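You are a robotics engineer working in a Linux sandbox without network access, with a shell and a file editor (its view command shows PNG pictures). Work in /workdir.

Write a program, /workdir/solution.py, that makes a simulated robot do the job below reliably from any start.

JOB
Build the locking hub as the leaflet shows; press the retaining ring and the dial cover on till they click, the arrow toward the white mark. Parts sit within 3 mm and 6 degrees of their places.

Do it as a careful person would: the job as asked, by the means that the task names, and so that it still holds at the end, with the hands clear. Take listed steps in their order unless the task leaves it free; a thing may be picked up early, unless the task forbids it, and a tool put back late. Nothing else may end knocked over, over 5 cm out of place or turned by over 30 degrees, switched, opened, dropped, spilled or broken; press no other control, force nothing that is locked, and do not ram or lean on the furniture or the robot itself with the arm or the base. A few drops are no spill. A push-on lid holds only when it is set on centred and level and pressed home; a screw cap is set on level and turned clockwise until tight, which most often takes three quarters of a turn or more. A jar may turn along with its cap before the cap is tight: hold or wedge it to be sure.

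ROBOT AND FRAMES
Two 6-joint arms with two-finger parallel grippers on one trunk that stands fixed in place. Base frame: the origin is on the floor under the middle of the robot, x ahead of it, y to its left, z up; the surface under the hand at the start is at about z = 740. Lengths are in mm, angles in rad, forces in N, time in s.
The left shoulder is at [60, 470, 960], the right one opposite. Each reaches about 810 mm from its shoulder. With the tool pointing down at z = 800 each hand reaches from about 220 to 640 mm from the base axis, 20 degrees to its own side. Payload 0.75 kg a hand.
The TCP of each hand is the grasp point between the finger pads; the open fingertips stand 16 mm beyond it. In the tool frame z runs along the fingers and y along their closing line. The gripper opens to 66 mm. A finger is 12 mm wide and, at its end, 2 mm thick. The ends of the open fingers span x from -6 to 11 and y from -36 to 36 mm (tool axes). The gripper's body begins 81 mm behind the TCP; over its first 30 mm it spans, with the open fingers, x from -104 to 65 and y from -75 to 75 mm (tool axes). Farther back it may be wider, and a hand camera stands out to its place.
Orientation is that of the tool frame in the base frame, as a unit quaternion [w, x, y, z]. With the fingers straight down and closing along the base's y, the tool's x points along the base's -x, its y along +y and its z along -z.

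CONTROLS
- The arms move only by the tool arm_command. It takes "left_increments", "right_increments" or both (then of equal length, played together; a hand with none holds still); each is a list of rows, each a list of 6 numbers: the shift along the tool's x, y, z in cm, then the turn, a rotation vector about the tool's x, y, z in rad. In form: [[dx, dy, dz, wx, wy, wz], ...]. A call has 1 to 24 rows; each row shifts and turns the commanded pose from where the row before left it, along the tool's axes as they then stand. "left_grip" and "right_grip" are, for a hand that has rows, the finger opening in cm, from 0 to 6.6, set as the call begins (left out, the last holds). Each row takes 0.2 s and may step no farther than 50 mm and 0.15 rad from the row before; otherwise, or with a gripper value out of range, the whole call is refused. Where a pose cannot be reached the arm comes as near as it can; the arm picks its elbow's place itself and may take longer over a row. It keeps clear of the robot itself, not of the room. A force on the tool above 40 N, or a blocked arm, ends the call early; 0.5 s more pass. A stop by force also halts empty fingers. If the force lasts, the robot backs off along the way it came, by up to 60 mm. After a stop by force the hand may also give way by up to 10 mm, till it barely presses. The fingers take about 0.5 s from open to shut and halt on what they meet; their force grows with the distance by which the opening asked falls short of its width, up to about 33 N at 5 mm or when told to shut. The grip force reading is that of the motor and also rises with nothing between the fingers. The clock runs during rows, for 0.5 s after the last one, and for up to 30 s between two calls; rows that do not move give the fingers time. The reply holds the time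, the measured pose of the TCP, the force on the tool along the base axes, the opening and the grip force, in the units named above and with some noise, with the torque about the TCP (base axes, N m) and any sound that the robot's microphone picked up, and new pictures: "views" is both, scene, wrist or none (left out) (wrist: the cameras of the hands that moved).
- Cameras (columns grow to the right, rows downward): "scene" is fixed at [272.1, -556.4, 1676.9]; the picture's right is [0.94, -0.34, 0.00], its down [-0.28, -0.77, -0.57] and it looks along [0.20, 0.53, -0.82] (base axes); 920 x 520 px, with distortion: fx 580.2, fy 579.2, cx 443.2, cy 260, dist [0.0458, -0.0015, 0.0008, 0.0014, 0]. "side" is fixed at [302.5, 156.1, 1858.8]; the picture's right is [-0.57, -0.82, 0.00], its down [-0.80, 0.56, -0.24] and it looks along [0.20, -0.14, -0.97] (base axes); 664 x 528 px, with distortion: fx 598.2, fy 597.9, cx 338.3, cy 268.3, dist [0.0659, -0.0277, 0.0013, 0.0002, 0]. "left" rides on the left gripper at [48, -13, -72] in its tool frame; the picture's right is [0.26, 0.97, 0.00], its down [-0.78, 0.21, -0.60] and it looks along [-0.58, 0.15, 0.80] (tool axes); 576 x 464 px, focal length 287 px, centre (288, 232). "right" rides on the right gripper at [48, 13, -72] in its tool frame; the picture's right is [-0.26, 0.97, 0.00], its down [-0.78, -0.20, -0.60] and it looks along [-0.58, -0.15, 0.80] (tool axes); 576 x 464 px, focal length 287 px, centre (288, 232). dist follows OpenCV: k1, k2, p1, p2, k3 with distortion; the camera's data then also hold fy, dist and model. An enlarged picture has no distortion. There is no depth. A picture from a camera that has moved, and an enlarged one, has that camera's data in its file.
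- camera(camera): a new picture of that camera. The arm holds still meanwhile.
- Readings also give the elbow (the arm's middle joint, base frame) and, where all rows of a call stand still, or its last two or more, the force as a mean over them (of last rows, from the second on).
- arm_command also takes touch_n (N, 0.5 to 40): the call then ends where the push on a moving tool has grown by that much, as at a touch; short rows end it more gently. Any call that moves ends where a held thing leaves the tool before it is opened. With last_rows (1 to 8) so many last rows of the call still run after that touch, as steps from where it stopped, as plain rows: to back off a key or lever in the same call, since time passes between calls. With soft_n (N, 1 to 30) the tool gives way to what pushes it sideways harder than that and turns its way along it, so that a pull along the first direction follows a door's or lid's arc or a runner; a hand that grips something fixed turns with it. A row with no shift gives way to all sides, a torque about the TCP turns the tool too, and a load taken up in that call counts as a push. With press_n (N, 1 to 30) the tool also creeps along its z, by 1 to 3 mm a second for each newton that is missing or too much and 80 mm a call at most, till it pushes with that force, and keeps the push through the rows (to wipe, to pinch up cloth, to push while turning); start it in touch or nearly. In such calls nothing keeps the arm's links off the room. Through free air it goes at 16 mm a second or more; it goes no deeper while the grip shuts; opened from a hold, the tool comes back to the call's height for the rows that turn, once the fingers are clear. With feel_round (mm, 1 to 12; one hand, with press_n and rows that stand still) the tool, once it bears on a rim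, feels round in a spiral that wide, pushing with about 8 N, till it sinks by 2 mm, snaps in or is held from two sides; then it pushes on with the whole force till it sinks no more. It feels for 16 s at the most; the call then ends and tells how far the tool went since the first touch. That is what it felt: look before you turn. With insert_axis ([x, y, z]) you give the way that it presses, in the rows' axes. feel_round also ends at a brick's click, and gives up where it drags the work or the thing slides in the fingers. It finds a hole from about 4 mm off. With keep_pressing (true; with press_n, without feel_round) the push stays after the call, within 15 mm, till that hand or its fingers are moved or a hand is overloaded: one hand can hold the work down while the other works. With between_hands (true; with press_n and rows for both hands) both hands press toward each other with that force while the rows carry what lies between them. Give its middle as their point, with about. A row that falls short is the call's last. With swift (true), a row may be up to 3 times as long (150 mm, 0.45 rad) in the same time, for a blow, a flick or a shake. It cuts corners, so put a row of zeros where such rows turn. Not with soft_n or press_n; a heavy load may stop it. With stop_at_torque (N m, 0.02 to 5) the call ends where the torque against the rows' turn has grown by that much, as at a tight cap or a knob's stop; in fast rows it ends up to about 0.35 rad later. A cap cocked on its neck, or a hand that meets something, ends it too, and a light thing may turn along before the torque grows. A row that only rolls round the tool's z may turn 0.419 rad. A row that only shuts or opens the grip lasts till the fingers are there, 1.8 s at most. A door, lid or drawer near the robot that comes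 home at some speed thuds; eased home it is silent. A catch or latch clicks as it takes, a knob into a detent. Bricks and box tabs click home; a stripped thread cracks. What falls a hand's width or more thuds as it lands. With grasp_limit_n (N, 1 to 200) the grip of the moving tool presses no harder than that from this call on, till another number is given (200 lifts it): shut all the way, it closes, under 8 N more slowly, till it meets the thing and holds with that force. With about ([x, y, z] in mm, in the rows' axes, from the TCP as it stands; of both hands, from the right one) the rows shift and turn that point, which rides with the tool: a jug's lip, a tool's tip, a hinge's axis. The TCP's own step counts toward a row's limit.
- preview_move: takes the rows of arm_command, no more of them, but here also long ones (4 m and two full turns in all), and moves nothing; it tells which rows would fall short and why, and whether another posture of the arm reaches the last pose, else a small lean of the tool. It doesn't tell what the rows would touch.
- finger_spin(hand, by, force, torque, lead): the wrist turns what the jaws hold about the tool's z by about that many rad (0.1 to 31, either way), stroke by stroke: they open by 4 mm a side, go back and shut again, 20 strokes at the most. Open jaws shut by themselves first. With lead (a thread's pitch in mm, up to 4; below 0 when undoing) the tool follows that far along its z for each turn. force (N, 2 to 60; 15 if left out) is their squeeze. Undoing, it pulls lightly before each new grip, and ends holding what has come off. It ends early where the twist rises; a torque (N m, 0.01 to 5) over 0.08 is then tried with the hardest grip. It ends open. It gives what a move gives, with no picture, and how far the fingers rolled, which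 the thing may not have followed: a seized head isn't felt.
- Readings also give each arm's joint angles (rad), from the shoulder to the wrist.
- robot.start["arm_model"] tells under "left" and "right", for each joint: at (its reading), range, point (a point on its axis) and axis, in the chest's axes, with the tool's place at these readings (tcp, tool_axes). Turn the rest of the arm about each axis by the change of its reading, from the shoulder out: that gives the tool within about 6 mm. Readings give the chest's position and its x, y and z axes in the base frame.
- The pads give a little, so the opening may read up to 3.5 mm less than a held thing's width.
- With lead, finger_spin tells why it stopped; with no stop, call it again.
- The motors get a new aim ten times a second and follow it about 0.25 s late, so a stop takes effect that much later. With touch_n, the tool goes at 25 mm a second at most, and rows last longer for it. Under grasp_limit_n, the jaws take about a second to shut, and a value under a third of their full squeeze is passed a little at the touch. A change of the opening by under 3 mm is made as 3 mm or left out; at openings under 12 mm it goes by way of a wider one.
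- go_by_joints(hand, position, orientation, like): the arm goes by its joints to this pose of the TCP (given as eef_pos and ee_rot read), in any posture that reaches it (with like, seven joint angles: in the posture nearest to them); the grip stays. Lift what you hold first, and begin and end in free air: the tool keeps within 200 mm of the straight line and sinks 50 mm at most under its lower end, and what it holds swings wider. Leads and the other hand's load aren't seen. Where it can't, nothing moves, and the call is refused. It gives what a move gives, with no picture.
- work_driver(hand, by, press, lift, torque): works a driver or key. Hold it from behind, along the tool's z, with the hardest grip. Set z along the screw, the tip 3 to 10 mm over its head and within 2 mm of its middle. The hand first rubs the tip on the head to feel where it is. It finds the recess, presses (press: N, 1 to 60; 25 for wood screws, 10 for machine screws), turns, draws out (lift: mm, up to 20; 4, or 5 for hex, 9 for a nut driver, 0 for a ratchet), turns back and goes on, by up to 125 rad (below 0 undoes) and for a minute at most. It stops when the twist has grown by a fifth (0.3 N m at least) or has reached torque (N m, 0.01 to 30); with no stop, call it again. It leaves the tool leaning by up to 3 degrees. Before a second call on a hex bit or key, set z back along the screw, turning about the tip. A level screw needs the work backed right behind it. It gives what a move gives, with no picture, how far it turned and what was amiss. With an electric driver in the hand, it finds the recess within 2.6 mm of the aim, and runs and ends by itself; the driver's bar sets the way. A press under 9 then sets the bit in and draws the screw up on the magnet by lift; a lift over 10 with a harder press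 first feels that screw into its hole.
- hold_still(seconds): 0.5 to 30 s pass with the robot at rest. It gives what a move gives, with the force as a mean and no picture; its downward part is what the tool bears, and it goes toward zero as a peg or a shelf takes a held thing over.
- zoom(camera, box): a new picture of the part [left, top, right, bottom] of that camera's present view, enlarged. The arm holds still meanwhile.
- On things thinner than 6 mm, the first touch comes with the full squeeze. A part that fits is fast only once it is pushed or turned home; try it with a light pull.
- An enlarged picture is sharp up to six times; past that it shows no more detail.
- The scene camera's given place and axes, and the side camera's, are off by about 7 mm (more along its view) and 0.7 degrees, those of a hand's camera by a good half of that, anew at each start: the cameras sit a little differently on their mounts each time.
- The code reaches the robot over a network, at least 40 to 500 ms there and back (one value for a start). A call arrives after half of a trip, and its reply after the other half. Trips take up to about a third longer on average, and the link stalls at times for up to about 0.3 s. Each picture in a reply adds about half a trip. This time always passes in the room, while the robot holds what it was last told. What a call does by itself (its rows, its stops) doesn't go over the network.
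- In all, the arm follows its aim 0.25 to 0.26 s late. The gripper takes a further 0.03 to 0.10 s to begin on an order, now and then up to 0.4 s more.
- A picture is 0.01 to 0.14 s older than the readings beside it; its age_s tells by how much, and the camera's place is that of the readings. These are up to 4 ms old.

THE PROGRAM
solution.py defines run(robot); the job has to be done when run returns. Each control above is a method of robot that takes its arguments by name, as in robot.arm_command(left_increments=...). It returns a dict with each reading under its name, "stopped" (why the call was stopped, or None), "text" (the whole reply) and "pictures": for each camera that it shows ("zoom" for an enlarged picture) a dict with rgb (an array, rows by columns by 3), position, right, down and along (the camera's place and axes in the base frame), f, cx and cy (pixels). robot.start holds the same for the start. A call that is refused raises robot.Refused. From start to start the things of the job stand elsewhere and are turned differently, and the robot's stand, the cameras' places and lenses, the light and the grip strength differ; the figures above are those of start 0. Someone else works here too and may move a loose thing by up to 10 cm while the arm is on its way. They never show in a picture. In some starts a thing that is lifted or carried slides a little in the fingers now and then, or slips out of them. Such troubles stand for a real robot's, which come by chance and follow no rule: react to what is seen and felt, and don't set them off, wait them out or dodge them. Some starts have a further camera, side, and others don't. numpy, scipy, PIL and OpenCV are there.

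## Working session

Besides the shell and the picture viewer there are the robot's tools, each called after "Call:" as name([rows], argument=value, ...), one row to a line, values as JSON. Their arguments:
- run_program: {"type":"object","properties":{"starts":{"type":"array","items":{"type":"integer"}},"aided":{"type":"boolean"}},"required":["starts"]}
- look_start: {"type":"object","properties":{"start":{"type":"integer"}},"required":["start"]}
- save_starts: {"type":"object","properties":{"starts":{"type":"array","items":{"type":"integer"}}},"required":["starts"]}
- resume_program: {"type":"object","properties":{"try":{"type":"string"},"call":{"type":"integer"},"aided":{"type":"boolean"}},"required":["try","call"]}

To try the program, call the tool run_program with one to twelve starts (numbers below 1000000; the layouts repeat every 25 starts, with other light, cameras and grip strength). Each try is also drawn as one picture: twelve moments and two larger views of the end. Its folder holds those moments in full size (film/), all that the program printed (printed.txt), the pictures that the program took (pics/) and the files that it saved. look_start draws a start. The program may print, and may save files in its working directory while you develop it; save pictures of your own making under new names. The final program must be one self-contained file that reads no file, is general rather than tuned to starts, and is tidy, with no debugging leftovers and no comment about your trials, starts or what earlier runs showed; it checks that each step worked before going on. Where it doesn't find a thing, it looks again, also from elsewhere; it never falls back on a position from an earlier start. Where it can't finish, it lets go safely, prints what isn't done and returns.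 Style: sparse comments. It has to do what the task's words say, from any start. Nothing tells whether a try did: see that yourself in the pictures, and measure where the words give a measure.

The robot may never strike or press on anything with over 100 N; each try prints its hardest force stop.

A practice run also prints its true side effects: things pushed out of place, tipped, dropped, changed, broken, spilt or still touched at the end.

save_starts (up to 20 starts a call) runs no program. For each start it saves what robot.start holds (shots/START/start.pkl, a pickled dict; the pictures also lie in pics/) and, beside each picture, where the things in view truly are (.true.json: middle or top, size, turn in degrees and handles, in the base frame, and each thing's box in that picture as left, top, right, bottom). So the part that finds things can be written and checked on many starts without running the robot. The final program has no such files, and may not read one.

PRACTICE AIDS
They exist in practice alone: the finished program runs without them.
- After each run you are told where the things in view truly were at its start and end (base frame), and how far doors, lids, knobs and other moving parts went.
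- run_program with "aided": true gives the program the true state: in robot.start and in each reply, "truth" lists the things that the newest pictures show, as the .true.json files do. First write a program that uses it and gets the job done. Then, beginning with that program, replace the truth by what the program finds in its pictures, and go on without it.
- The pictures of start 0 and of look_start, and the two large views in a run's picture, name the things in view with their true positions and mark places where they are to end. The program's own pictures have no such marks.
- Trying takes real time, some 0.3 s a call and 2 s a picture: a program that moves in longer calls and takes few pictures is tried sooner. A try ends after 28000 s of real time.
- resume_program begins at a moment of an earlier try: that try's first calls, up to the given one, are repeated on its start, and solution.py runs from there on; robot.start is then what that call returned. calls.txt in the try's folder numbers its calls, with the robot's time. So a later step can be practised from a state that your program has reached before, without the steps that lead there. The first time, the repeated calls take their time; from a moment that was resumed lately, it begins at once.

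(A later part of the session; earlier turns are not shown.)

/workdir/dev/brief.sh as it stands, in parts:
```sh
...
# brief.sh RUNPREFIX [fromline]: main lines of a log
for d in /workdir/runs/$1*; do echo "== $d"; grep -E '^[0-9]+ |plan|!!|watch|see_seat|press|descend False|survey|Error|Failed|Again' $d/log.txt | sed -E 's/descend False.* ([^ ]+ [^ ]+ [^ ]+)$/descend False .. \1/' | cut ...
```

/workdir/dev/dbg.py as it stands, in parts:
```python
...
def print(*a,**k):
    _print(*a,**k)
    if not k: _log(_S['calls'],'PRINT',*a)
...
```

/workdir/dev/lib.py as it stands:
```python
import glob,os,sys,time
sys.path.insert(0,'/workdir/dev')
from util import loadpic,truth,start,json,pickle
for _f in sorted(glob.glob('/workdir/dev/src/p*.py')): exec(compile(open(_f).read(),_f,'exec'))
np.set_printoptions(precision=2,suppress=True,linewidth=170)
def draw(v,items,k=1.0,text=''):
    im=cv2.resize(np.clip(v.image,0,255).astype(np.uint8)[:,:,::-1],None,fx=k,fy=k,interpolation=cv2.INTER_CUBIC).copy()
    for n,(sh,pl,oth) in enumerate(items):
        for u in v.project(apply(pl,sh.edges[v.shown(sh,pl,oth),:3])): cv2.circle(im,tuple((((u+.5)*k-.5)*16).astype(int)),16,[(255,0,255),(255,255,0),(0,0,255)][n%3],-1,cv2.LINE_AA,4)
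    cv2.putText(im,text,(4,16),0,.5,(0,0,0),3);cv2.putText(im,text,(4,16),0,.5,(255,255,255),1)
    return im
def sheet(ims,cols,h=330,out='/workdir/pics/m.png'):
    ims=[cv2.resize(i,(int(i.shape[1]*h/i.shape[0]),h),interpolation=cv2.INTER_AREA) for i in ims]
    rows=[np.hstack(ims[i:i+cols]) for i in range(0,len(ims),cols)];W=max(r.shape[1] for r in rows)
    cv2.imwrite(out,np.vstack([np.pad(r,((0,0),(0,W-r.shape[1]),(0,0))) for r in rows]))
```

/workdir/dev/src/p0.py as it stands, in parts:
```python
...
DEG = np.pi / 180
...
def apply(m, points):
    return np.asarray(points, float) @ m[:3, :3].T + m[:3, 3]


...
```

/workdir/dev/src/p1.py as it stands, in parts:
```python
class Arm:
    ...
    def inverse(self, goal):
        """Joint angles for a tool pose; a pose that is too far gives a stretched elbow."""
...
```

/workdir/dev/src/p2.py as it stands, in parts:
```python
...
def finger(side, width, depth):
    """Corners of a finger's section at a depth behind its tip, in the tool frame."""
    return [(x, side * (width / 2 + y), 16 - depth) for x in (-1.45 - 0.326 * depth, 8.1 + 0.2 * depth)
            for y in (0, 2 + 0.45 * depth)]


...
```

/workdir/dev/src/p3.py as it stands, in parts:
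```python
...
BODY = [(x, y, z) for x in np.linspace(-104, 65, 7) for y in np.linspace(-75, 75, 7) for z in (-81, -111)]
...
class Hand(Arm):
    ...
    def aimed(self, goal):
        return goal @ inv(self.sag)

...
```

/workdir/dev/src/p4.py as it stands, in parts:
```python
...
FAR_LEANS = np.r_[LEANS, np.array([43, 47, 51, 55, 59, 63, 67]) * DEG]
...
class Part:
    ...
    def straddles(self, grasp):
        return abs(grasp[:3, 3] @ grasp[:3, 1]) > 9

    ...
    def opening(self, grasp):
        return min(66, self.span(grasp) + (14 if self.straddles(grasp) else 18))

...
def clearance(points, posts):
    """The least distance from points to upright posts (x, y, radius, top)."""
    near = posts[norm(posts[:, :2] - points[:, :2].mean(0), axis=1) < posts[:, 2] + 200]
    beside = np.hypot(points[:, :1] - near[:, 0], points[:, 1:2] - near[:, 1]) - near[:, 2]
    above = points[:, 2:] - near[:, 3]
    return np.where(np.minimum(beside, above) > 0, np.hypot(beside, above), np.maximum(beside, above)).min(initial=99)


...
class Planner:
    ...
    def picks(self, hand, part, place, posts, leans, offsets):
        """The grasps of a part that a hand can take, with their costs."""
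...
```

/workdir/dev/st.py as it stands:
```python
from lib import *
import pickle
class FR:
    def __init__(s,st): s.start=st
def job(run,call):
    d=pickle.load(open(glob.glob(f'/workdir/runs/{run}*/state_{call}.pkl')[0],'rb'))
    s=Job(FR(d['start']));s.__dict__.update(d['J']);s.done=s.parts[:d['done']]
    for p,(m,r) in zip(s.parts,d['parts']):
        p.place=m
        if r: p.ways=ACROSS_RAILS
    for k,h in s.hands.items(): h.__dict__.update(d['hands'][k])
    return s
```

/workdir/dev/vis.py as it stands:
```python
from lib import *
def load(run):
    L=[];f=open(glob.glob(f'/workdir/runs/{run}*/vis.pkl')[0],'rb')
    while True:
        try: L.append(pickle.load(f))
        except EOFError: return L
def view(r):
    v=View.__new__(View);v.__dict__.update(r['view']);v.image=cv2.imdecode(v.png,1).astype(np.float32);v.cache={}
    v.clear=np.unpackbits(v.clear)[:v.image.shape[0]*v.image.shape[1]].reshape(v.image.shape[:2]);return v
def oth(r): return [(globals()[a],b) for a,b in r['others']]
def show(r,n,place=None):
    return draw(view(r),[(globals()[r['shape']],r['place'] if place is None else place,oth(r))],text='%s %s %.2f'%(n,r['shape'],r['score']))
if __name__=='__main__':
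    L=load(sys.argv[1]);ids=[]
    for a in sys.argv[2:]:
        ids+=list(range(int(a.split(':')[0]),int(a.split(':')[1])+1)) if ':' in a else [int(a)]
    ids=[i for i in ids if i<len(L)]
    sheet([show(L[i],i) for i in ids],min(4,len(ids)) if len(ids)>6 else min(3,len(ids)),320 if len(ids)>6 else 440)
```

View /workdir/pics/m.png

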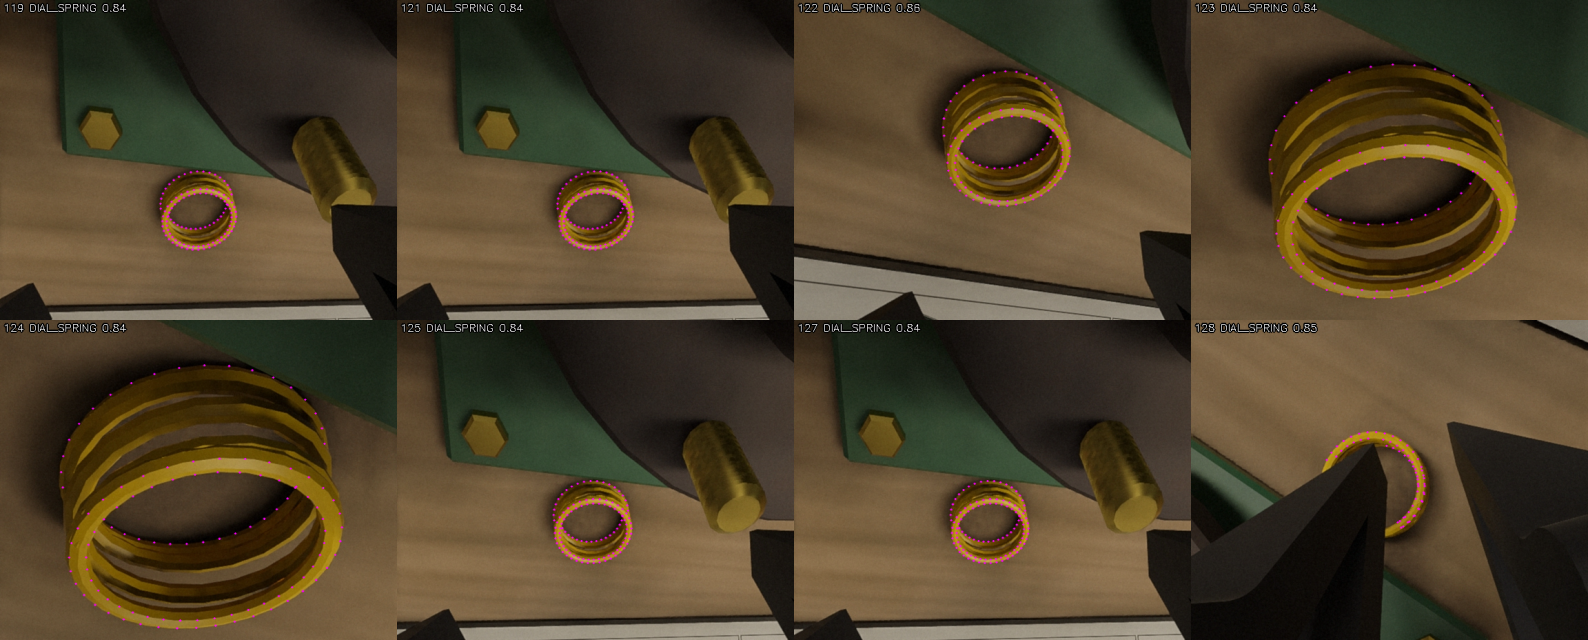

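View /workdir/runs/045_start20/film.png

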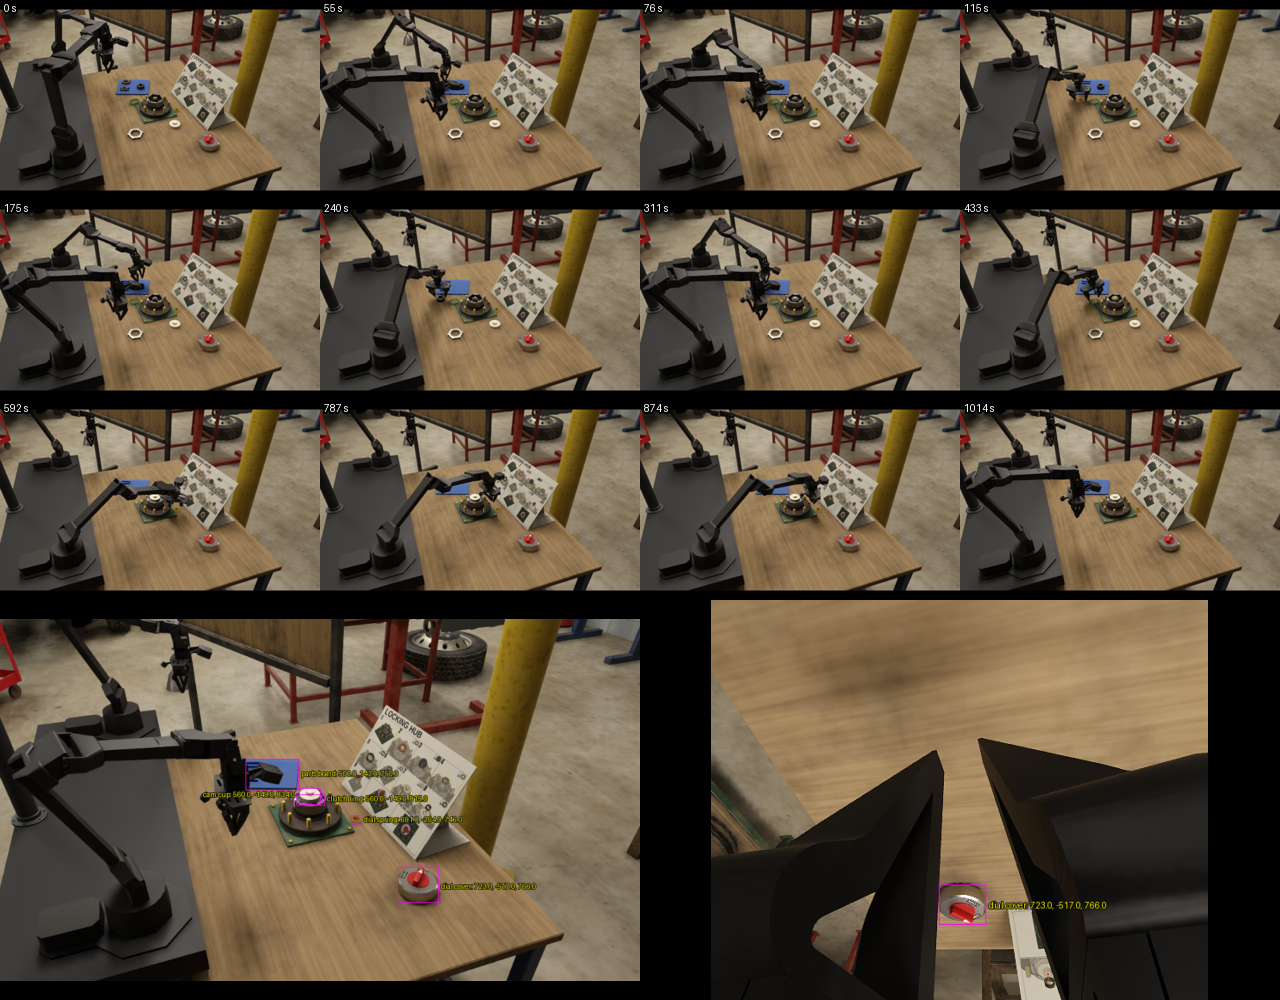

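```bash
cd /workdir/dev; awk '/fit dial spring/{f=1} f' ../runs/045_start20/log.txt | grep -E 'plan|descend False|grip \(1\) 0|r4 ' | sed -E 's/descend False.* ([^ ]+ [^ ]+ [^ ]+)$/descend False .. \1/' | cut -c1-130 | tail -28; cat > t17.py <<'E'
from st import *
import vis
L=vis.load('045_start20');s=job('045_start20',362);h=s.right;p=s.parts[6]
rail=[(x,y,z) for x in(-25,30) for y in np.linspace(-75,75,16) for z in(-81,-96,-111)]
cube=[(54+13*a,14+13*b,-81+13*c) for a,b,c in np.random.default_rng(0).normal(size=(80,3))/1 for a,b,c in [np.array([a,b,c])/norm([a,b,c])]]
d405=[(x,y,z) for x in(-104,-60) for y in(-24,0,24) for z in(-81,-111,-140)]
motor=[(35*np.cos(a),35*np.sin(a),z) for a in np.arange(12)*np.pi/6 for z in(-120,-150,-180,-210,-240)]
posts=s.posts(p);print(s.hub[:3,3])
for i,r in enumerate(L):
    if i>118 and r['reach']==4 and r['shape']=='DIAL_SPRING':
        # hand pose from camera: zoomed camera differs in axes, so use the position only
        print(i,'eye',r['view']['camera'][:3,3].round(),'part',r['place'][:3,3].round(1))
p.place=L[121]['place']
for cost,g in s.picks(h,p,p.place,posts,FAR_LEANS,p.offsets)[:14]:
    G=p.place@g;w=p.opening(g);fing=[pt for side in(-1,1) for d in range(0,75,5) for pt in finger(side,w,d)]
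    print('%.1f'%cost,'W' if p.straddles(g) else ' ','lean %.0f az %.0f'%(np.arccos(-G[2,2])/DEG,np.arctan2(G[1,2],G[0,2])/DEG),'near' if G[2,0]<0 else 'far',h.inverse(h.aimed(G)),'clear',np.round([clearance(apply(G,P),posts) for P in(rail,cube,d405,motor,fing,BODY)],1),'eye',apply(G,(48,13,-72)).round())
E
python t17.py
```

```text
  420 plan (0) right lean 34 q [ 0.3  -0.23  0.59  0.51  0.74 -0.63] spot None
  424 plan (0) right wall lean 37 q [ 0.3  -0.25  0.67  0.53  0.63  2.4 ] spot [ 540. -320.]
  436 descend False .. -0.3,0.5,9 -1.4,0.2,4 -0.8,0.6,3(F7)
   v142 DIAL_SPRING r4 0.74 [ 687.2 -203.8  750.4] d [-0.2  1.4 -1.2] tilt [ -0.9 -10.1] yaw 0.1 0.1s
  438 plan (0) right wall lean 34 q [ 0.32 -0.29  0.74  0.37  0.52 -0.28] spot [ 580. -360.]
  442 plan (0) right wall lean 34 q [ 0.33 -0.21  0.54  0.34  0.73 -0.51] spot [ 580. -360.]
   v148 DIAL_SPRING r4 0.65 [ 686.7 -201.2  751.1] d [-0.2 -0.   0.4] tilt [0.  0.4] yaw 0.2 0.2s
  459 grip (1) 0 -> 4.1
  461 plan (0) right wall lean 34 q [ 0.33 -0.23  0.58  0.31  0.69 -0.51] spot [ 580. -360.]
  464 plan (0) right wall lean 39 q [ 0.31 -0.25  0.66  0.48  0.59 -0.67] spot [ 580. -360.]
   v154 DIAL_SPRING r4 0.70 [ 689.1 -202.   750.4] d [ 0.3  0.4 -0.8] tilt [1.9 0.6] yaw 0.1 0.1s
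  479 grip (1) 0 -> 4.3
  481 plan (0) right wall lean 37 q [ 0.28 -0.23  0.64  0.6   0.66  2.34] spot [ 580. -420.]
  484 plan (0) right wall lean 37 q [ 0.29 -0.23  0.61  0.53  0.67  2.42] spot [ 540. -320.]
  501 descend False .. 0.2,0.4,4(F6) 1.5,0.9,3(F6) 2.2,1.2,3(F8)
   v160 DIAL_SPRING r4 0.80 [ 691.2 -202.5  746.1] d [ 0.9  0.7 -1.2] tilt [ 2.  -5.7] yaw 0.2 0.1s
  503 plan (0) right wall lean 39 q [ 0.31 -0.28  0.76  0.5   0.48 -0.46] spot [ 580. -360.]
  507 plan (0) right wall lean 37 q [ 0.29 -0.22  0.61  0.5   0.67  2.41] spot [ 540. -320.]
   v166 DIAL_SPRING r4 0.83 [ 690.6 -203.9  750.4] d [-0.7  0.5  0.3] tilt [-4.   3.8] yaw 0.1 0.1s
  526 grip (1) 0 -> 5.5
  528 plan (0) right wall lean 39 q [ 0.28 -0.17  0.48  0.6   0.91 -1.23] spot [ 580. -360.]
  532 plan (0) right wall lean 39 q [ 0.31 -0.24  0.63  0.48  0.61 -0.67] spot [ 580. -360.]
   v172 DIAL_SPRING r4 0.72 [ 692.5 -203.2  751.4] d [-0.4  0.1  0.4] tilt [ 0.1 -0.7] yaw -0.1 0.1s
  549 grip (1) 0 -> 4.9
  551 plan (0) right wall lean 34 q [ 0.32 -0.21  0.54  0.35  0.71 -0.56] spot [ 580. -360.]
  554 plan (0) right wall lean 37 q [ 0.29 -0.22  0.6   0.52  0.67  2.41] spot [ 540. -320.]
  568 descend False .. 0.9,-1.3,6 -0.0,-0.3,4(F5) 1.0,0.1,3(F7)
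   v178 DIAL_SPRING r4 0.82 [ 692.4 -202.1  739.3] d [  0.3   6.7 -11.8] tilt [ 2.6 -6.8] yaw -0.1 0.1s
[ 560.72 -151.27  827.15]
124 eye [ 625. -250.  805.] part [ 685.6 -202.3  751.1]
130 eye [ 698. -239.  835.] part [ 684.5 -199.8  746.5]
136 eye [ 697. -233.  841.] part [ 688.  -203.7  751.6]
142 eye [ 694. -232.  841.] part [ 687.2 -203.8  750.4]
148 eye [ 633. -260.  792.] part [ 686.7 -201.2  751.1]
154 eye [ 634. -263.  787.] part [ 689.1 -202.   750.4]
160 eye [ 700. -229.  838.] part [ 691.2 -202.5  746.1]
166 eye [ 699. -233.  838.] part [ 690.6 -203.9  750.4]
172 eye [ 636. -263.  787.] part [ 692.5 -203.2  751.4]
178 eye [ 700. -237.  841.] part [ 692.4 -202.1  739.3]
26.5 W lean 37 az 45 far [ 0.3  -0.27  0.69  0.49  0.61  2.34] clear [ 2.7 74.3 33.2 48.4  4.8  4.2] eye [ 696. -232.  843.]
30.2   lean 34 az 45 near [ 0.32 -0.25  0.61  0.41  0.71 -0.71] clear [ 5.1 18.6 64.  48.9 -6.5  0.8] eye [ 618. -253.  794.]
30.4 W lean 34 az 45 near [ 0.3  -0.21  0.54  0.41  0.76 -0.71] clear [ 8.3 31.7 69.8 54.5  7.4  5.4] eye [ 628. -263.  794.]
30.6 W lean 39 az 45 near [ 0.29 -0.26  0.67  0.57  0.62 -0.87] clear [ 1.  27.8 67.4 48.8  6.1  2.8] eye [ 625. -266.  787.]
33.2 W lean 43 az 45 near [ 0.28 -0.28  0.76  0.73  0.54 -1.04] clear [-4.6 22.5 65.8 44.9  5.1  3.2] eye [ 624. -267.  781.]
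35.8   lean 29 az 45 far [ 0.34 -0.22  0.54  0.28  0.81  2.56] clear [ 3.5 66.7 24.3 52.3 -7.   1.8] eye [ 695. -213.  844.]
36.9   lean 29 az 45 near [ 0.33 -0.18  0.44  0.3   0.88 -0.59] clear [ 3.2 17.7 66.8 54.1 -5.4  0.6] eye [ 621. -251.  801.]
38.0   lean 37 az 60 far [ 0.27 -0.2   0.56  0.61  0.81  2.04] clear [ 4.1 66.3 41.3 56.7 -4.7  6. ] eye [ 691. -222.  843.]
41.1   lean 47 az 60 near [ 0.24 -0.22  0.67  0.93  0.74 -1.4 ] clear [10.3 22.6 61.2 53.  -5.2  5.2] eye [ 629. -275.  774.]
41.7 W lean 37 az 60 far [ 0.29 -0.25  0.66  0.63  0.76  2.02] clear [ 3.7 56.  36.1 49.2 -3.   6.2] eye [ 678. -215.  843.]
41.9   lean 39 az 45 near [ 0.31 -0.29  0.74  0.58  0.58 -0.87] clear [ 1.  17.2 61.6 42.2 -6.8 -3.3] eye [ 615. -256.  787.]
42.5 W lean 29 az 45 far [ 0.32 -0.18  0.45  0.28  0.85  2.54] clear [15.1 77.1 37.  57.8  7.   4.3] eye [ 705. -223.  844.]
43.2   lean 43 az 60 near [ 0.25 -0.21  0.6   0.79  0.78 -1.26] clear [ 7.5 27.  61.5 55.1 -5.  10. ] eye [ 630. -274.  780.]
43.6 W lean 34 az 30 near [ 0.35 -0.28  0.69  0.2   0.59 -0.31] clear [-3.   7.9 70.8 43.3  7.  -2.9] eye [ 614. -246.  794.]
```

```bash
cd /workdir/dev; awk '/fit drive gear/{f=1} /fit retaining/{f=0} f' ../runs/045_start23/log.txt | cut -c1-200 | head -56; echo; awk '/insert retaining/{f=1} /does not go/{f=0} f' ../runs/045_start21/log.txt | grep -E 'watch|descend False' | sed -E 's/descend False.* ([^ ]+ [^ ]+ [^ ]+)$/descend False .. \1/' | cut -c1-120; grep -B10 'not gripped' ../runs/045_start22/log.txt | cut -c1-200
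```

```text
77 fit drive gear
  77 plan (0) left lean 59 q [-0.44 -0.21  0.68 -1.06  0.3   1.18] spot [360.  40.]
   v35 GEAR r50 0.77 [704.4 119.5 768.5] d [8.1 4.2 1. ] tilt [-0.9  1.3] yaw 4.2 0.3s
  81 plan (0) left lean 55 q [-0.57 -0.19  0.63  0.94  0.32 -1.15] spot [360.  40.]
  84 grip (1) 66 -> 66.1
   v36 GEAR r30 0.69 [706.6 141.  762.8] d [ 3.5 19.7 -4.1] tilt [ 0.9 -1.6] yaw 9.3 0.6s
85 pick left drive gear 
  88 descend True -2.8,1.9,6 1.0,2.0,7 0.1,0.6,1(F5)
   v37 GEAR r7 0.63 [707.6 134.6 762.4] d [-0.1 -4.5 -0.9] tilt [ 0.4 -0. ] yaw 8.9 0.5s
  95 descend True -0.0,5.1,20 0.4,2.5,17 0.3,0.8,14(F6) 0.8,0.3,12 -0.8,-0.5,6(F5) -0.0,-0.4,6 -0.2,0.3,-1(F6)
  96 grip (1) 0 -> 50.5
  99 !! stopped in row 3 (left hand): the arm was blocked; the commanded pose is now the measured one
99 put_down left 
  100 !! stopped in row 5 (left hand): the force on the tool passed its limit at 40 N (the readings are from after the stop); the commanded pose is now the measured one
100 PRINT Trying again: the arm was stopped on its way.
100 recover
101 put_down left 
  107 descend False 5.4,0.2,34 5.4,-2.1,34 2.7,-0.7,34 0.6,-0.5,35(F6)
107 PRINT Trying again: there is no room for the drive gear.
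107 recover
108 put_down left 
  111 descend False 0.3,0.6,33 0.9,-0.8,33 1.4,-2.1,33(F6)
111 PRINT Trying again: there is no room for the drive gear.
111 recover
112 put_down left 
  117 descend False 1.9,-2.1,37 3.7,-2.4,33 2.1,-1.3,34 1.8,-1.1,34 1.3,-1.1,34(F8)
117 PRINT Trying again: there is no room for the drive gear.
117 recover
118 put_down left 
  120 descend False -2.9,-0.4,33 0.2,-3.4,33(F10)
120 PRINT Trying again: there is no room for the drive gear.
120 recover
121 put_down left 
  126 descend False 0.7,0.5,36 1.3,0.3,33 0.6,0.9,31 0.7,0.2,31 0.6,-0.7,31(F11)
  127 grip (1) 66 -> 66.1
  128 plan (0) right lean 34 q [ 1.2  -0.27  0.57  0.1   0.7  -0.18] spot None
   v38 GEAR r50 0.81 [297.3 182.6 765.9] d [ -3.2   3.4 -10.7] tilt [-0.3 -0. ] yaw -152.2 0.2s
  133 plan (0) right lean 34 q [ 1.22 -0.24  0.55  0.04  0.68 -0.08] spot None
  135 grip (1) 66 -> 66.1
   v39 GEAR r30 0.85 [298.6 183.  765.5] d [ 1.8  0.5 -0.3] tilt [-0.2  0.1] yaw -152.4 0.1s
136 pick right drive gear 
  140 descend True 1.0,1.3,8 0.5,2.7,7 0.1,1.4,2 -0.0,0.8,-1
   v40 GEAR r7 0.83 [298.7 183.1 765.3] d [ 0.3 -0.1 -0.1] tilt [0. 0.] yaw -152.4 0.2s
  147 descend True -0.3,0.9,17 -0.1,0.8,17 -0.0,1.1,16 -0.6,0.3,12 1.1,-0.2,9 -0.1,-1.2,4 -0.2,-2.2,-0
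   v41 GEAR r4 0.76 [298.7 183.2 765.6] d [-0.   0.1  0.2] tilt [0. 0.] yaw -152.5 0.2s
  149 grip (1) 0 -> 50.5
   v42 GEAR r4 0.76 [298.5 182.  794.1] d [0.6 0.2 1.9] tilt [0.1 0.5] yaw -152.3 0.2s
151 insert drive gear
   v43 GEAR r4 0.00 [ 557.4 -149.3  885.4] d [0. 0. 0.] tilt [ 0.6 -1.3] yaw 151.1 0.1s
   v44 GEAR r10 0.20 [ 550.1 -153.3  882.4] d [-7.2 -4.  -3. ] tilt [2.2 1.5] yaw 140.4 0.1s
   v45 GEAR r10 0.00 [ 556.3 -149.6  885. ] d [0. 0. 0.] tilt [-10.3  -4.4] yaw 151.0 0.2s
   v46 GEAR r10 0.23 [ 548.6 -143.6  885.8] d [-10.    5.3   0.2] tilt [15.6  0.2] yaw 143.3 0.3s
   v47 GEAR r10 0.17 [ 553.6 -148.7  884.1] d [-1.7  1.2 -0.3] tilt [-20.1 -10. ] yaw 155.8 0.2s
   v48 GEAR r10 0.52 [ 550.4 -145.5  884.9] d [-9.3  3.2 -0.6] tilt [24.9  1.1] yaw 157.3 0.2s
153 PRINT Trying again: the drive gear has slipped.
153 recover

  177 watch (1) [ 3.6 -6.5 44.9] tilt [0.4 2.4] yaw -163.1
  181 watch (1) [-0.8 -0.7 16.9] tilt [ 0.3 -0.3] yaw -164.4
  190 descend False .. 1.4,0.4,4(F6) 1.4,0.4,4(F7) 1.4,0.4,4(F8)
  191 watch (1) [-2.3 -1.3  8. ] tilt [-0.6  1. ] yaw -164.8
  193 watch (1) [ 0.3 -2.3 43. ] tilt [0. 0.] yaw -165.2
  197 watch (1) [ 0.   0.2 14.3] tilt [-0.3 -0.8] yaw -164.2
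  205 descend False .. 1.2,0.1,4(F7) 1.1,0.1,4(F6) 1.1,0.1,4(F8)
  206 watch (1) [-0.9 -0.1  9. ] tilt [-0.4 -0.1] yaw -164.5
  208 watch (1) [-1.9  0.1 37.7] tilt [-0.3 -0.2] yaw -164.6
  212 watch (1) [-0.5  0.3 15.4] tilt [-1.   0.1] yaw -163.5
  219 descend False .. 0.6,-0.3,5 1.7,0.4,4(F5) 1.8,0.3,4(F8)
  220 watch (1) [-1.8 -0.8  9.2] tilt [-0.8  0.5] yaw -163.1
  222 watch (1) [ 0.   0.9 36. ] tilt [-1.  -0.1] yaw -163.6
  225 watch (1) [ 0.7 -0.4 15.5] tilt [-0.2  0.1] yaw -166.1
  231 descend False .. -0.9,0.2,4 0.6,1.0,4(F6) 1.1,1.1,4(F10)
  232 watch (1) [-0.  -1.1  9.2] tilt [0.6 0.2] yaw -165.9
  234 watch (1) [ 3.4  1.7 33.6] tilt [-0.1 -0.4] yaw -166.2
  239 watch (1) [-0.7 -1.1 14.5] tilt [-0.2 -0.2] yaw -166.8
  248 descend False .. 0.6,1.2,5 0.6,1.2,5(F6) 0.5,1.2,4(F8)
  249 watch (1) [-0.2 -1.8  9.3] tilt [-0.3 -0.3] yaw -166.6
  251 watch (1) [-2.5 -0.6 44.3] tilt [1. 0.] yaw -166.9
  255 watch (1) [ 0.9  1.2 14.9] tilt [-0.4 -0.6] yaw -163.4
  262 descend False .. 1.1,0.1,4 1.0,0.2,4(F6) 1.5,0.4,4(F11)
  263 watch (1) [-1.1  0.2  9.1] tilt [-0.2  0.1] yaw -163.3
  296 watch (1) [ 3.4  1.4 34.7] tilt [-0.6  0. ] yaw -151.2
  299 watch (1) [-1.  -0.4 16.7] tilt [-0.4  0.2] yaw -150.0
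  308 watch (1) [0.5 0.1 3.9] tilt [-0.9  0.2] yaw -150.2
  324 descend False .. 0.6,0.4,6(F5) 1.4,0.8,6(F7) 1.5,0.7,6(F13)
  351 watch (1) [ 0.9 -1.2 45.9] tilt [-0.2  0.6] yaw 149.8
  356 watch (1) [ 0.4 -0.5 21.7] tilt [ 0.1 -0. ] yaw 150.3
  365 watch (1) [-0.5  0.   3.2] tilt [ 0.1 -0.5] yaw 150.6
  393 watch (1) [-0.9  1.7 42.2] tilt [2.4 0.1] yaw 89.3
  399 watch (1) [ 0.8  1.1 17.5] tilt [-0.2 -0.1] yaw 89.6
  408 descend False .. 0.4,0.6,1(F6) 0.4,0.6,1(F5) 0.6,0.7,1(F12)
  409 watch (1) [-0.4 -0.6 10.2] tilt [-0.1  0.3] yaw 89.6
  435 watch (1) [ 1.8  0.9 44.4] tilt [-0.2 -0.3] yaw 179.7
  440 watch (1) [-0.1  0.  23.4] tilt [-0.1 -0.1] yaw -180.0
  445 watch (1) [-0.2 -0.1  9.7] tilt [0.  0.1] yaw -179.8
  472 watch (1) [-0.1  0.7 61.4] tilt [-0.5  0.9] yaw 150.6
  476 watch (1) [ 0.7  0.5 39.4] tilt [ 0.5 -0.3] yaw 150.5
  483 watch (1) [ 1.4  0.7 22.4] tilt [ 0.8 -0.4] yaw 150.7
  514 watch (1) [-2.4  1.5 70.7] tilt [ 0.9 -1.3] yaw -1.2
  516 watch (1) [-0.5  2.7 52.2] tilt [-0.5 -0.9] yaw -0.1
  525 watch (1) [-0.1 -0.  29. ] tilt [-0.7  0. ] yaw 0.7
   v22 RAILS r3 0.00 [408.6  65.9 733.7] d [0. 0. 0.] tilt [-0. -0.] yaw -14.9 0.2s
   v23 GEAR r20 0.87 [338.    9.7 762.4] d [-0.6  2.  -3.2] tilt [0.3 0.2] yaw 26.0 0.1s
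  45 plan (0) right lean 29 q [ 0.98 -0.39  0.9   0.08  0.57 -0.12] spot None
  47 grip (1) 66 -> 65.9
   v24 WASHER r30 0.77 [407.4  67.8 738.3] d [-1.2  1.9  0.5] tilt [ 1.  -0.1] yaw -14.9 0.1s
48 pick right thrust washer 
  53 descend True 1.0,0.3,8 2.6,2.3,9 0.9,-0.4,3 0.6,-0.5,2 -0.6,-0.4,-0
   v25 WASHER r7 0.74 [407.9  67.7 738.4] d [-0.4 -0.   0.2] tilt [0.1 0.1] yaw -14.9 0.2s
  58 descend False -0.2,-0.4,11 -0.3,0.0,8 -0.1,0.6,7 0.2,0.2,3(F5) 0.4,0.4,3(F7)
   v26 WASHER r4 0.73 [408.   67.5 738.4] d [ 0.1 -0.2 -0. ] tilt [0.1 0. ] yaw -14.9 0.1s
59 PRINT Trying again: the thrust washer was not gripped well.
```

```bash
cd /workdir/dev; ls; cat mk.sh; wc -l src/*.py dbg.py; cat src/p0.py src/p1.py
```

```text
R.pkl
a1.py
a2.py
a3.py
a4.py
base0.py
base1.py
bias.py
brief.sh
c1.py
cfg.json
covers.pkl
dbg.py
dims.py
drop.py
e.py
e10.py
e2.py
e3.py
e4.py
e5.py
e6.py
e7.py
e8.py
e9.py
ed.py
exp.py
k1.py
lib.py
m1.py
m2.py
m3.py
m4.py
m5.py
mk.sh
mont.py
prof
prof.py
res.sh
resume.txt
src
st.py
stats.py
stub.py
t1.py
t10.py
t11.py
t12.py
t13.py
t14.py
t15.py
t16.py
t17.py
t2.py
t3.py
t4.py
t5.py
t6.py
t7.py
t8.py
t9.py
util.py
vis.py
x21.npy
x31.npy
x68.npy
x79.npy
x89.npy
x98.npy
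xC.npy
#!/bin/sh
cd /workdir/dev; cat src/p*.py "$@" > ../solution.py
   59 src/p0.py
  126 src/p1.py
  357 src/p2.py
  112 src/p3.py
  201 src/p4.py
  469 src/p5.py
  124 dbg.py
 1448 total
"""Builds the locking hub. Lengths are in mm, angles in rad, poses are 4 x 4 matrices in the base frame."""
import cv2
import numpy as np
from numpy.linalg import inv, norm
from scipy.spatial.transform import Rotation

DEG = np.pi / 180
UP = np.array([0.0, 0.0, 1.0])
TABLE = 740.0


    """A step didn't work and is worth another try."""


class Failed(Exception):
    """The job can't be finished."""


def pose(at=(0, 0, 0), turn=(0, 0, 0)):
    m = np.eye(4)
    m[:3, :3] = cv2.Rodrigues(np.array(turn, float))[0]
    m[:3, 3] = at
    return m


def spin(angle):
    return pose(turn=(0, 0, angle))


def rotvec(m):
    return Rotation.from_matrix(m[:3, :3]).as_rotvec()


def apply(m, points):
    return np.asarray(points, float) @ m[:3, :3].T + m[:3, 3]


def raised(m, height):
    return pose((0, 0, height)) @ m


def heading(m):
    return np.arctan2(m[1, 0] - m[0, 1], m[0, 0] + m[1, 1])


def tilt(m):
    return np.arccos(np.clip(m[2, 2], -1, 1))


def level(m):
    return pose(m[:3, 3], (0, 0, heading(m)))


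def between(a, b, t):
    m = a @ pose(turn=t * rotvec(inv(a) @ b))
    m[:3, 3] = a[:3, 3] + t * (b[:3, 3] - a[:3, 3])
    return m


class Arm:
    """Kinematics and motion of one arm. Friction makes each joint trail its aim, so the aim is set ahead by that much."""

    AXES = (2, 1, 1, 0, 1, 0)
    STIFFNESS = np.array([80, 115, 150, 60, 60, 20]) * 1000.0
    FLANGE = pose(turn=(0, np.pi / 2, 0))

    def __init__(self, robot, side):
        self.robot, self.side = robot, side
        model = robot.start['arm_model'][side]
        joints = np.array(model['point']) + robot.start['chest position']
        tcp = np.array(model['tcp']) + robot.start['chest position']
        self.shoulder = joints[1]
        self.links = (0, norm(joints[3] - joints[1]), norm(joints[5] - joints[3]), 0, norm(tcp - joints[5]), 0)
        self.clicked = False
        self.read(robot.start)
        self.aim = self.q.copy()

    def forward(self, q):
        """Tool pose, Jacobian and joint places."""
        m, axes, places = pose(self.shoulder), [], []
        for axis, angle, length in zip(self.AXES, q, self.links):
            axes.append(m[:3, axis])
            places.append(m[:3, 3])
            m = m @ pose(turn=np.eye(3)[axis] * angle) @ pose((length, 0, 0))
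        axes, places = np.array(axes), np.array(places)
        return m @ self.FLANGE, np.vstack([np.cross(axes, m[:3, 3] - places).T, axes.T]), places

    def inverse(self, goal):
        """Joint angles for a tool pose; a pose that is too far gives a stretched elbow."""
        _, upper, fore, _, hand, _ = self.links
        d = goal[:3, 3] - hand * goal[:3, 2] - self.shoulder
        bend = np.arccos(np.clip((d @ d - upper ** 2 - fore ** 2) / (2 * upper * fore), -1, 1))
        waist = np.arctan2(d[1], d[0])
        pitch = -np.arctan2(d[2], norm(d[:2])) - np.arctan2(fore * np.sin(bend), upper + fore * np.cos(bend))
        w = inv(spin(waist) @ pose(turn=(0, pitch + bend, 0))) @ goal @ self.FLANGE.T
        return np.array([waist, pitch, bend, np.arctan2(w[1, 0], -w[2, 0]), np.arccos(np.clip(w[0, 0], -1, 1)),
                         np.arctan2(w[0, 1], w[0, 2])])

    def read(self, reply):
        self.reply = reply
        w, x, y, z = reply[self.side + '_ee_rot']
        self.tool = pose(reply[self.side + '_eef_pos'], Rotation.from_quat([x, y, z, w]).as_rotvec())
        self.q = self.inverse(self.tool)
        self.width = reply[self.side + '_width']
        self.force = np.array(reply[self.side + '_ft_force'])
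        self.clicked |= any(line.startswith('heard') and ('snap' in line or 'click' in line) for line in reply['text'].split('\n'))

    def lag(self, q, way):
        """How far the aim of each joint lies ahead of it while it moves in the given way."""
        radius = norm(self.forward(q)[2][4, :2] - self.shoulder[:2])
        lifting = 0.005 + 0.000063 * radius
        return way * np.array([0.003, 0.012 if way[1] > 0 else lifting, 0.008, 0.002, 0.006, 0.002])

    def send(self, aims, grip=None, **options):
        rows, m = [], self.forward(self.aim)[0]
        for aim in aims:
            start, goal = m, self.forward(aim)[0]
            step = inv(start) @ goal
            count = int(max(norm(step[:3, 3]) / 48, norm(rotvec(step)) / 0.14)) + 1
            for i in range(1, count + 1):
                n = between(start, goal, i / count)
                step, m = inv(m) @ n, n
                rows.append(np.r_[step[:3, 3] / 10, rotvec(step)].tolist())
        if grip is not None:
            options[self.side + '_grip'] = float(np.clip(grip, 0, 66)) / 10
        self.aim = np.array(aims[-1])
        for i in range(0, len(rows), 24):
            self.read(self.robot.arm_command(**{self.side + '_increments': rows[i:i + 24]}, **options))
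            if self.reply['stopped']:
                self.aim = self.q
                break

    def follow(self, path, **options):
        """Runs through joint positions in free air; where the joints end tells where their aim lies."""
        last, way, run, aims = self.q, np.zeros(6), np.zeros(6), []
        for q in path:
            step = q - last
            now = np.where(abs(step) > 0.001, np.sign(step), way)
            run = run * (now == way) + abs(step)
            aims.append(q + np.where(now != 0, self.lag(q, now), self.aim - self.q))
            last, way = q, now
        self.send(aims, **options)
        if not self.reply['stopped']:
            lead = np.clip(self.aim - self.q, self.lag(last, -np.ones(6)), self.lag(last, np.ones(6)))
            self.aim = self.q + np.where(run > 0.02, self.lag(last, way), lead)

    def straight(self, start, goal, step=25):
        count = int(max(norm(goal[:3, 3] - start[:3, 3]), 250 * norm(rotvec(inv(start) @ goal))) / step) + 1
        return [self.inverse(between(start, goal, i / count)) for i in range(1, count + 1)]

    def line(self, *goals, step=25, **options):
        self.follow([q for a, b in zip((self.tool,) + goals, goals) for q in self.straight(a, b, step)], **options)

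    def within_reach(self, goal):
        """The pose, drawn back toward the shoulder if it lies too far."""
        d = goal[:3, 3] - self.links[4] * goal[:3, 2] - self.shoulder
        most = np.sqrt(max((self.links[1] + self.links[2] - 5) ** 2 - d[2] ** 2, 1))
        return pose((*(d[:2] * min(0, most / norm(d[:2]) - 1)), 0)) @ goal

    def steer(self, aside, down):
        """A small step down and aside. The hand swings about the wrist, whose joints have the least friction."""
        hand = self.links[4] * self.tool[:3, 2]
        turn = np.cross(UP, (*aside, 0)) / hand[2]
        step = np.linalg.solve(self.forward(self.q)[1], np.r_[aside, np.cross(turn, hand)[2] - down, turn])
        aim = self.aim + step
        aim[1] = max(aim[1], self.q[1] + 0.004)
        self.send([(self.aim + aim) / 2, aim])

    def press(self, force):
        """Sets the aim ahead so that the tool pushes straight down with about this force."""
        missing = np.array([0, 0, force]) - self.mean_force()
        self.send([self.aim - self.forward(self.q)[1][:3].T @ (missing * (0.25, 0.25, 0.8)) / self.STIFFNESS] * 4)

    def mean_force(self):
        return np.array(self.reply.get(self.side + '_mean force', self.force))

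    def grip(self, width, **options):
        self.send([self.aim], grip=width, **options)

    def facing(self, at, lean, swing=0.0):
        """Tool pose at a place, leaning away from the shoulder, with the camera on the near side."""
        d = np.subtract(at, self.shoulder)
        return pose(at, (0, 0, np.arctan2(d[1], d[0]) + swing)) @ pose(turn=(0, np.pi - lean, 0))
```

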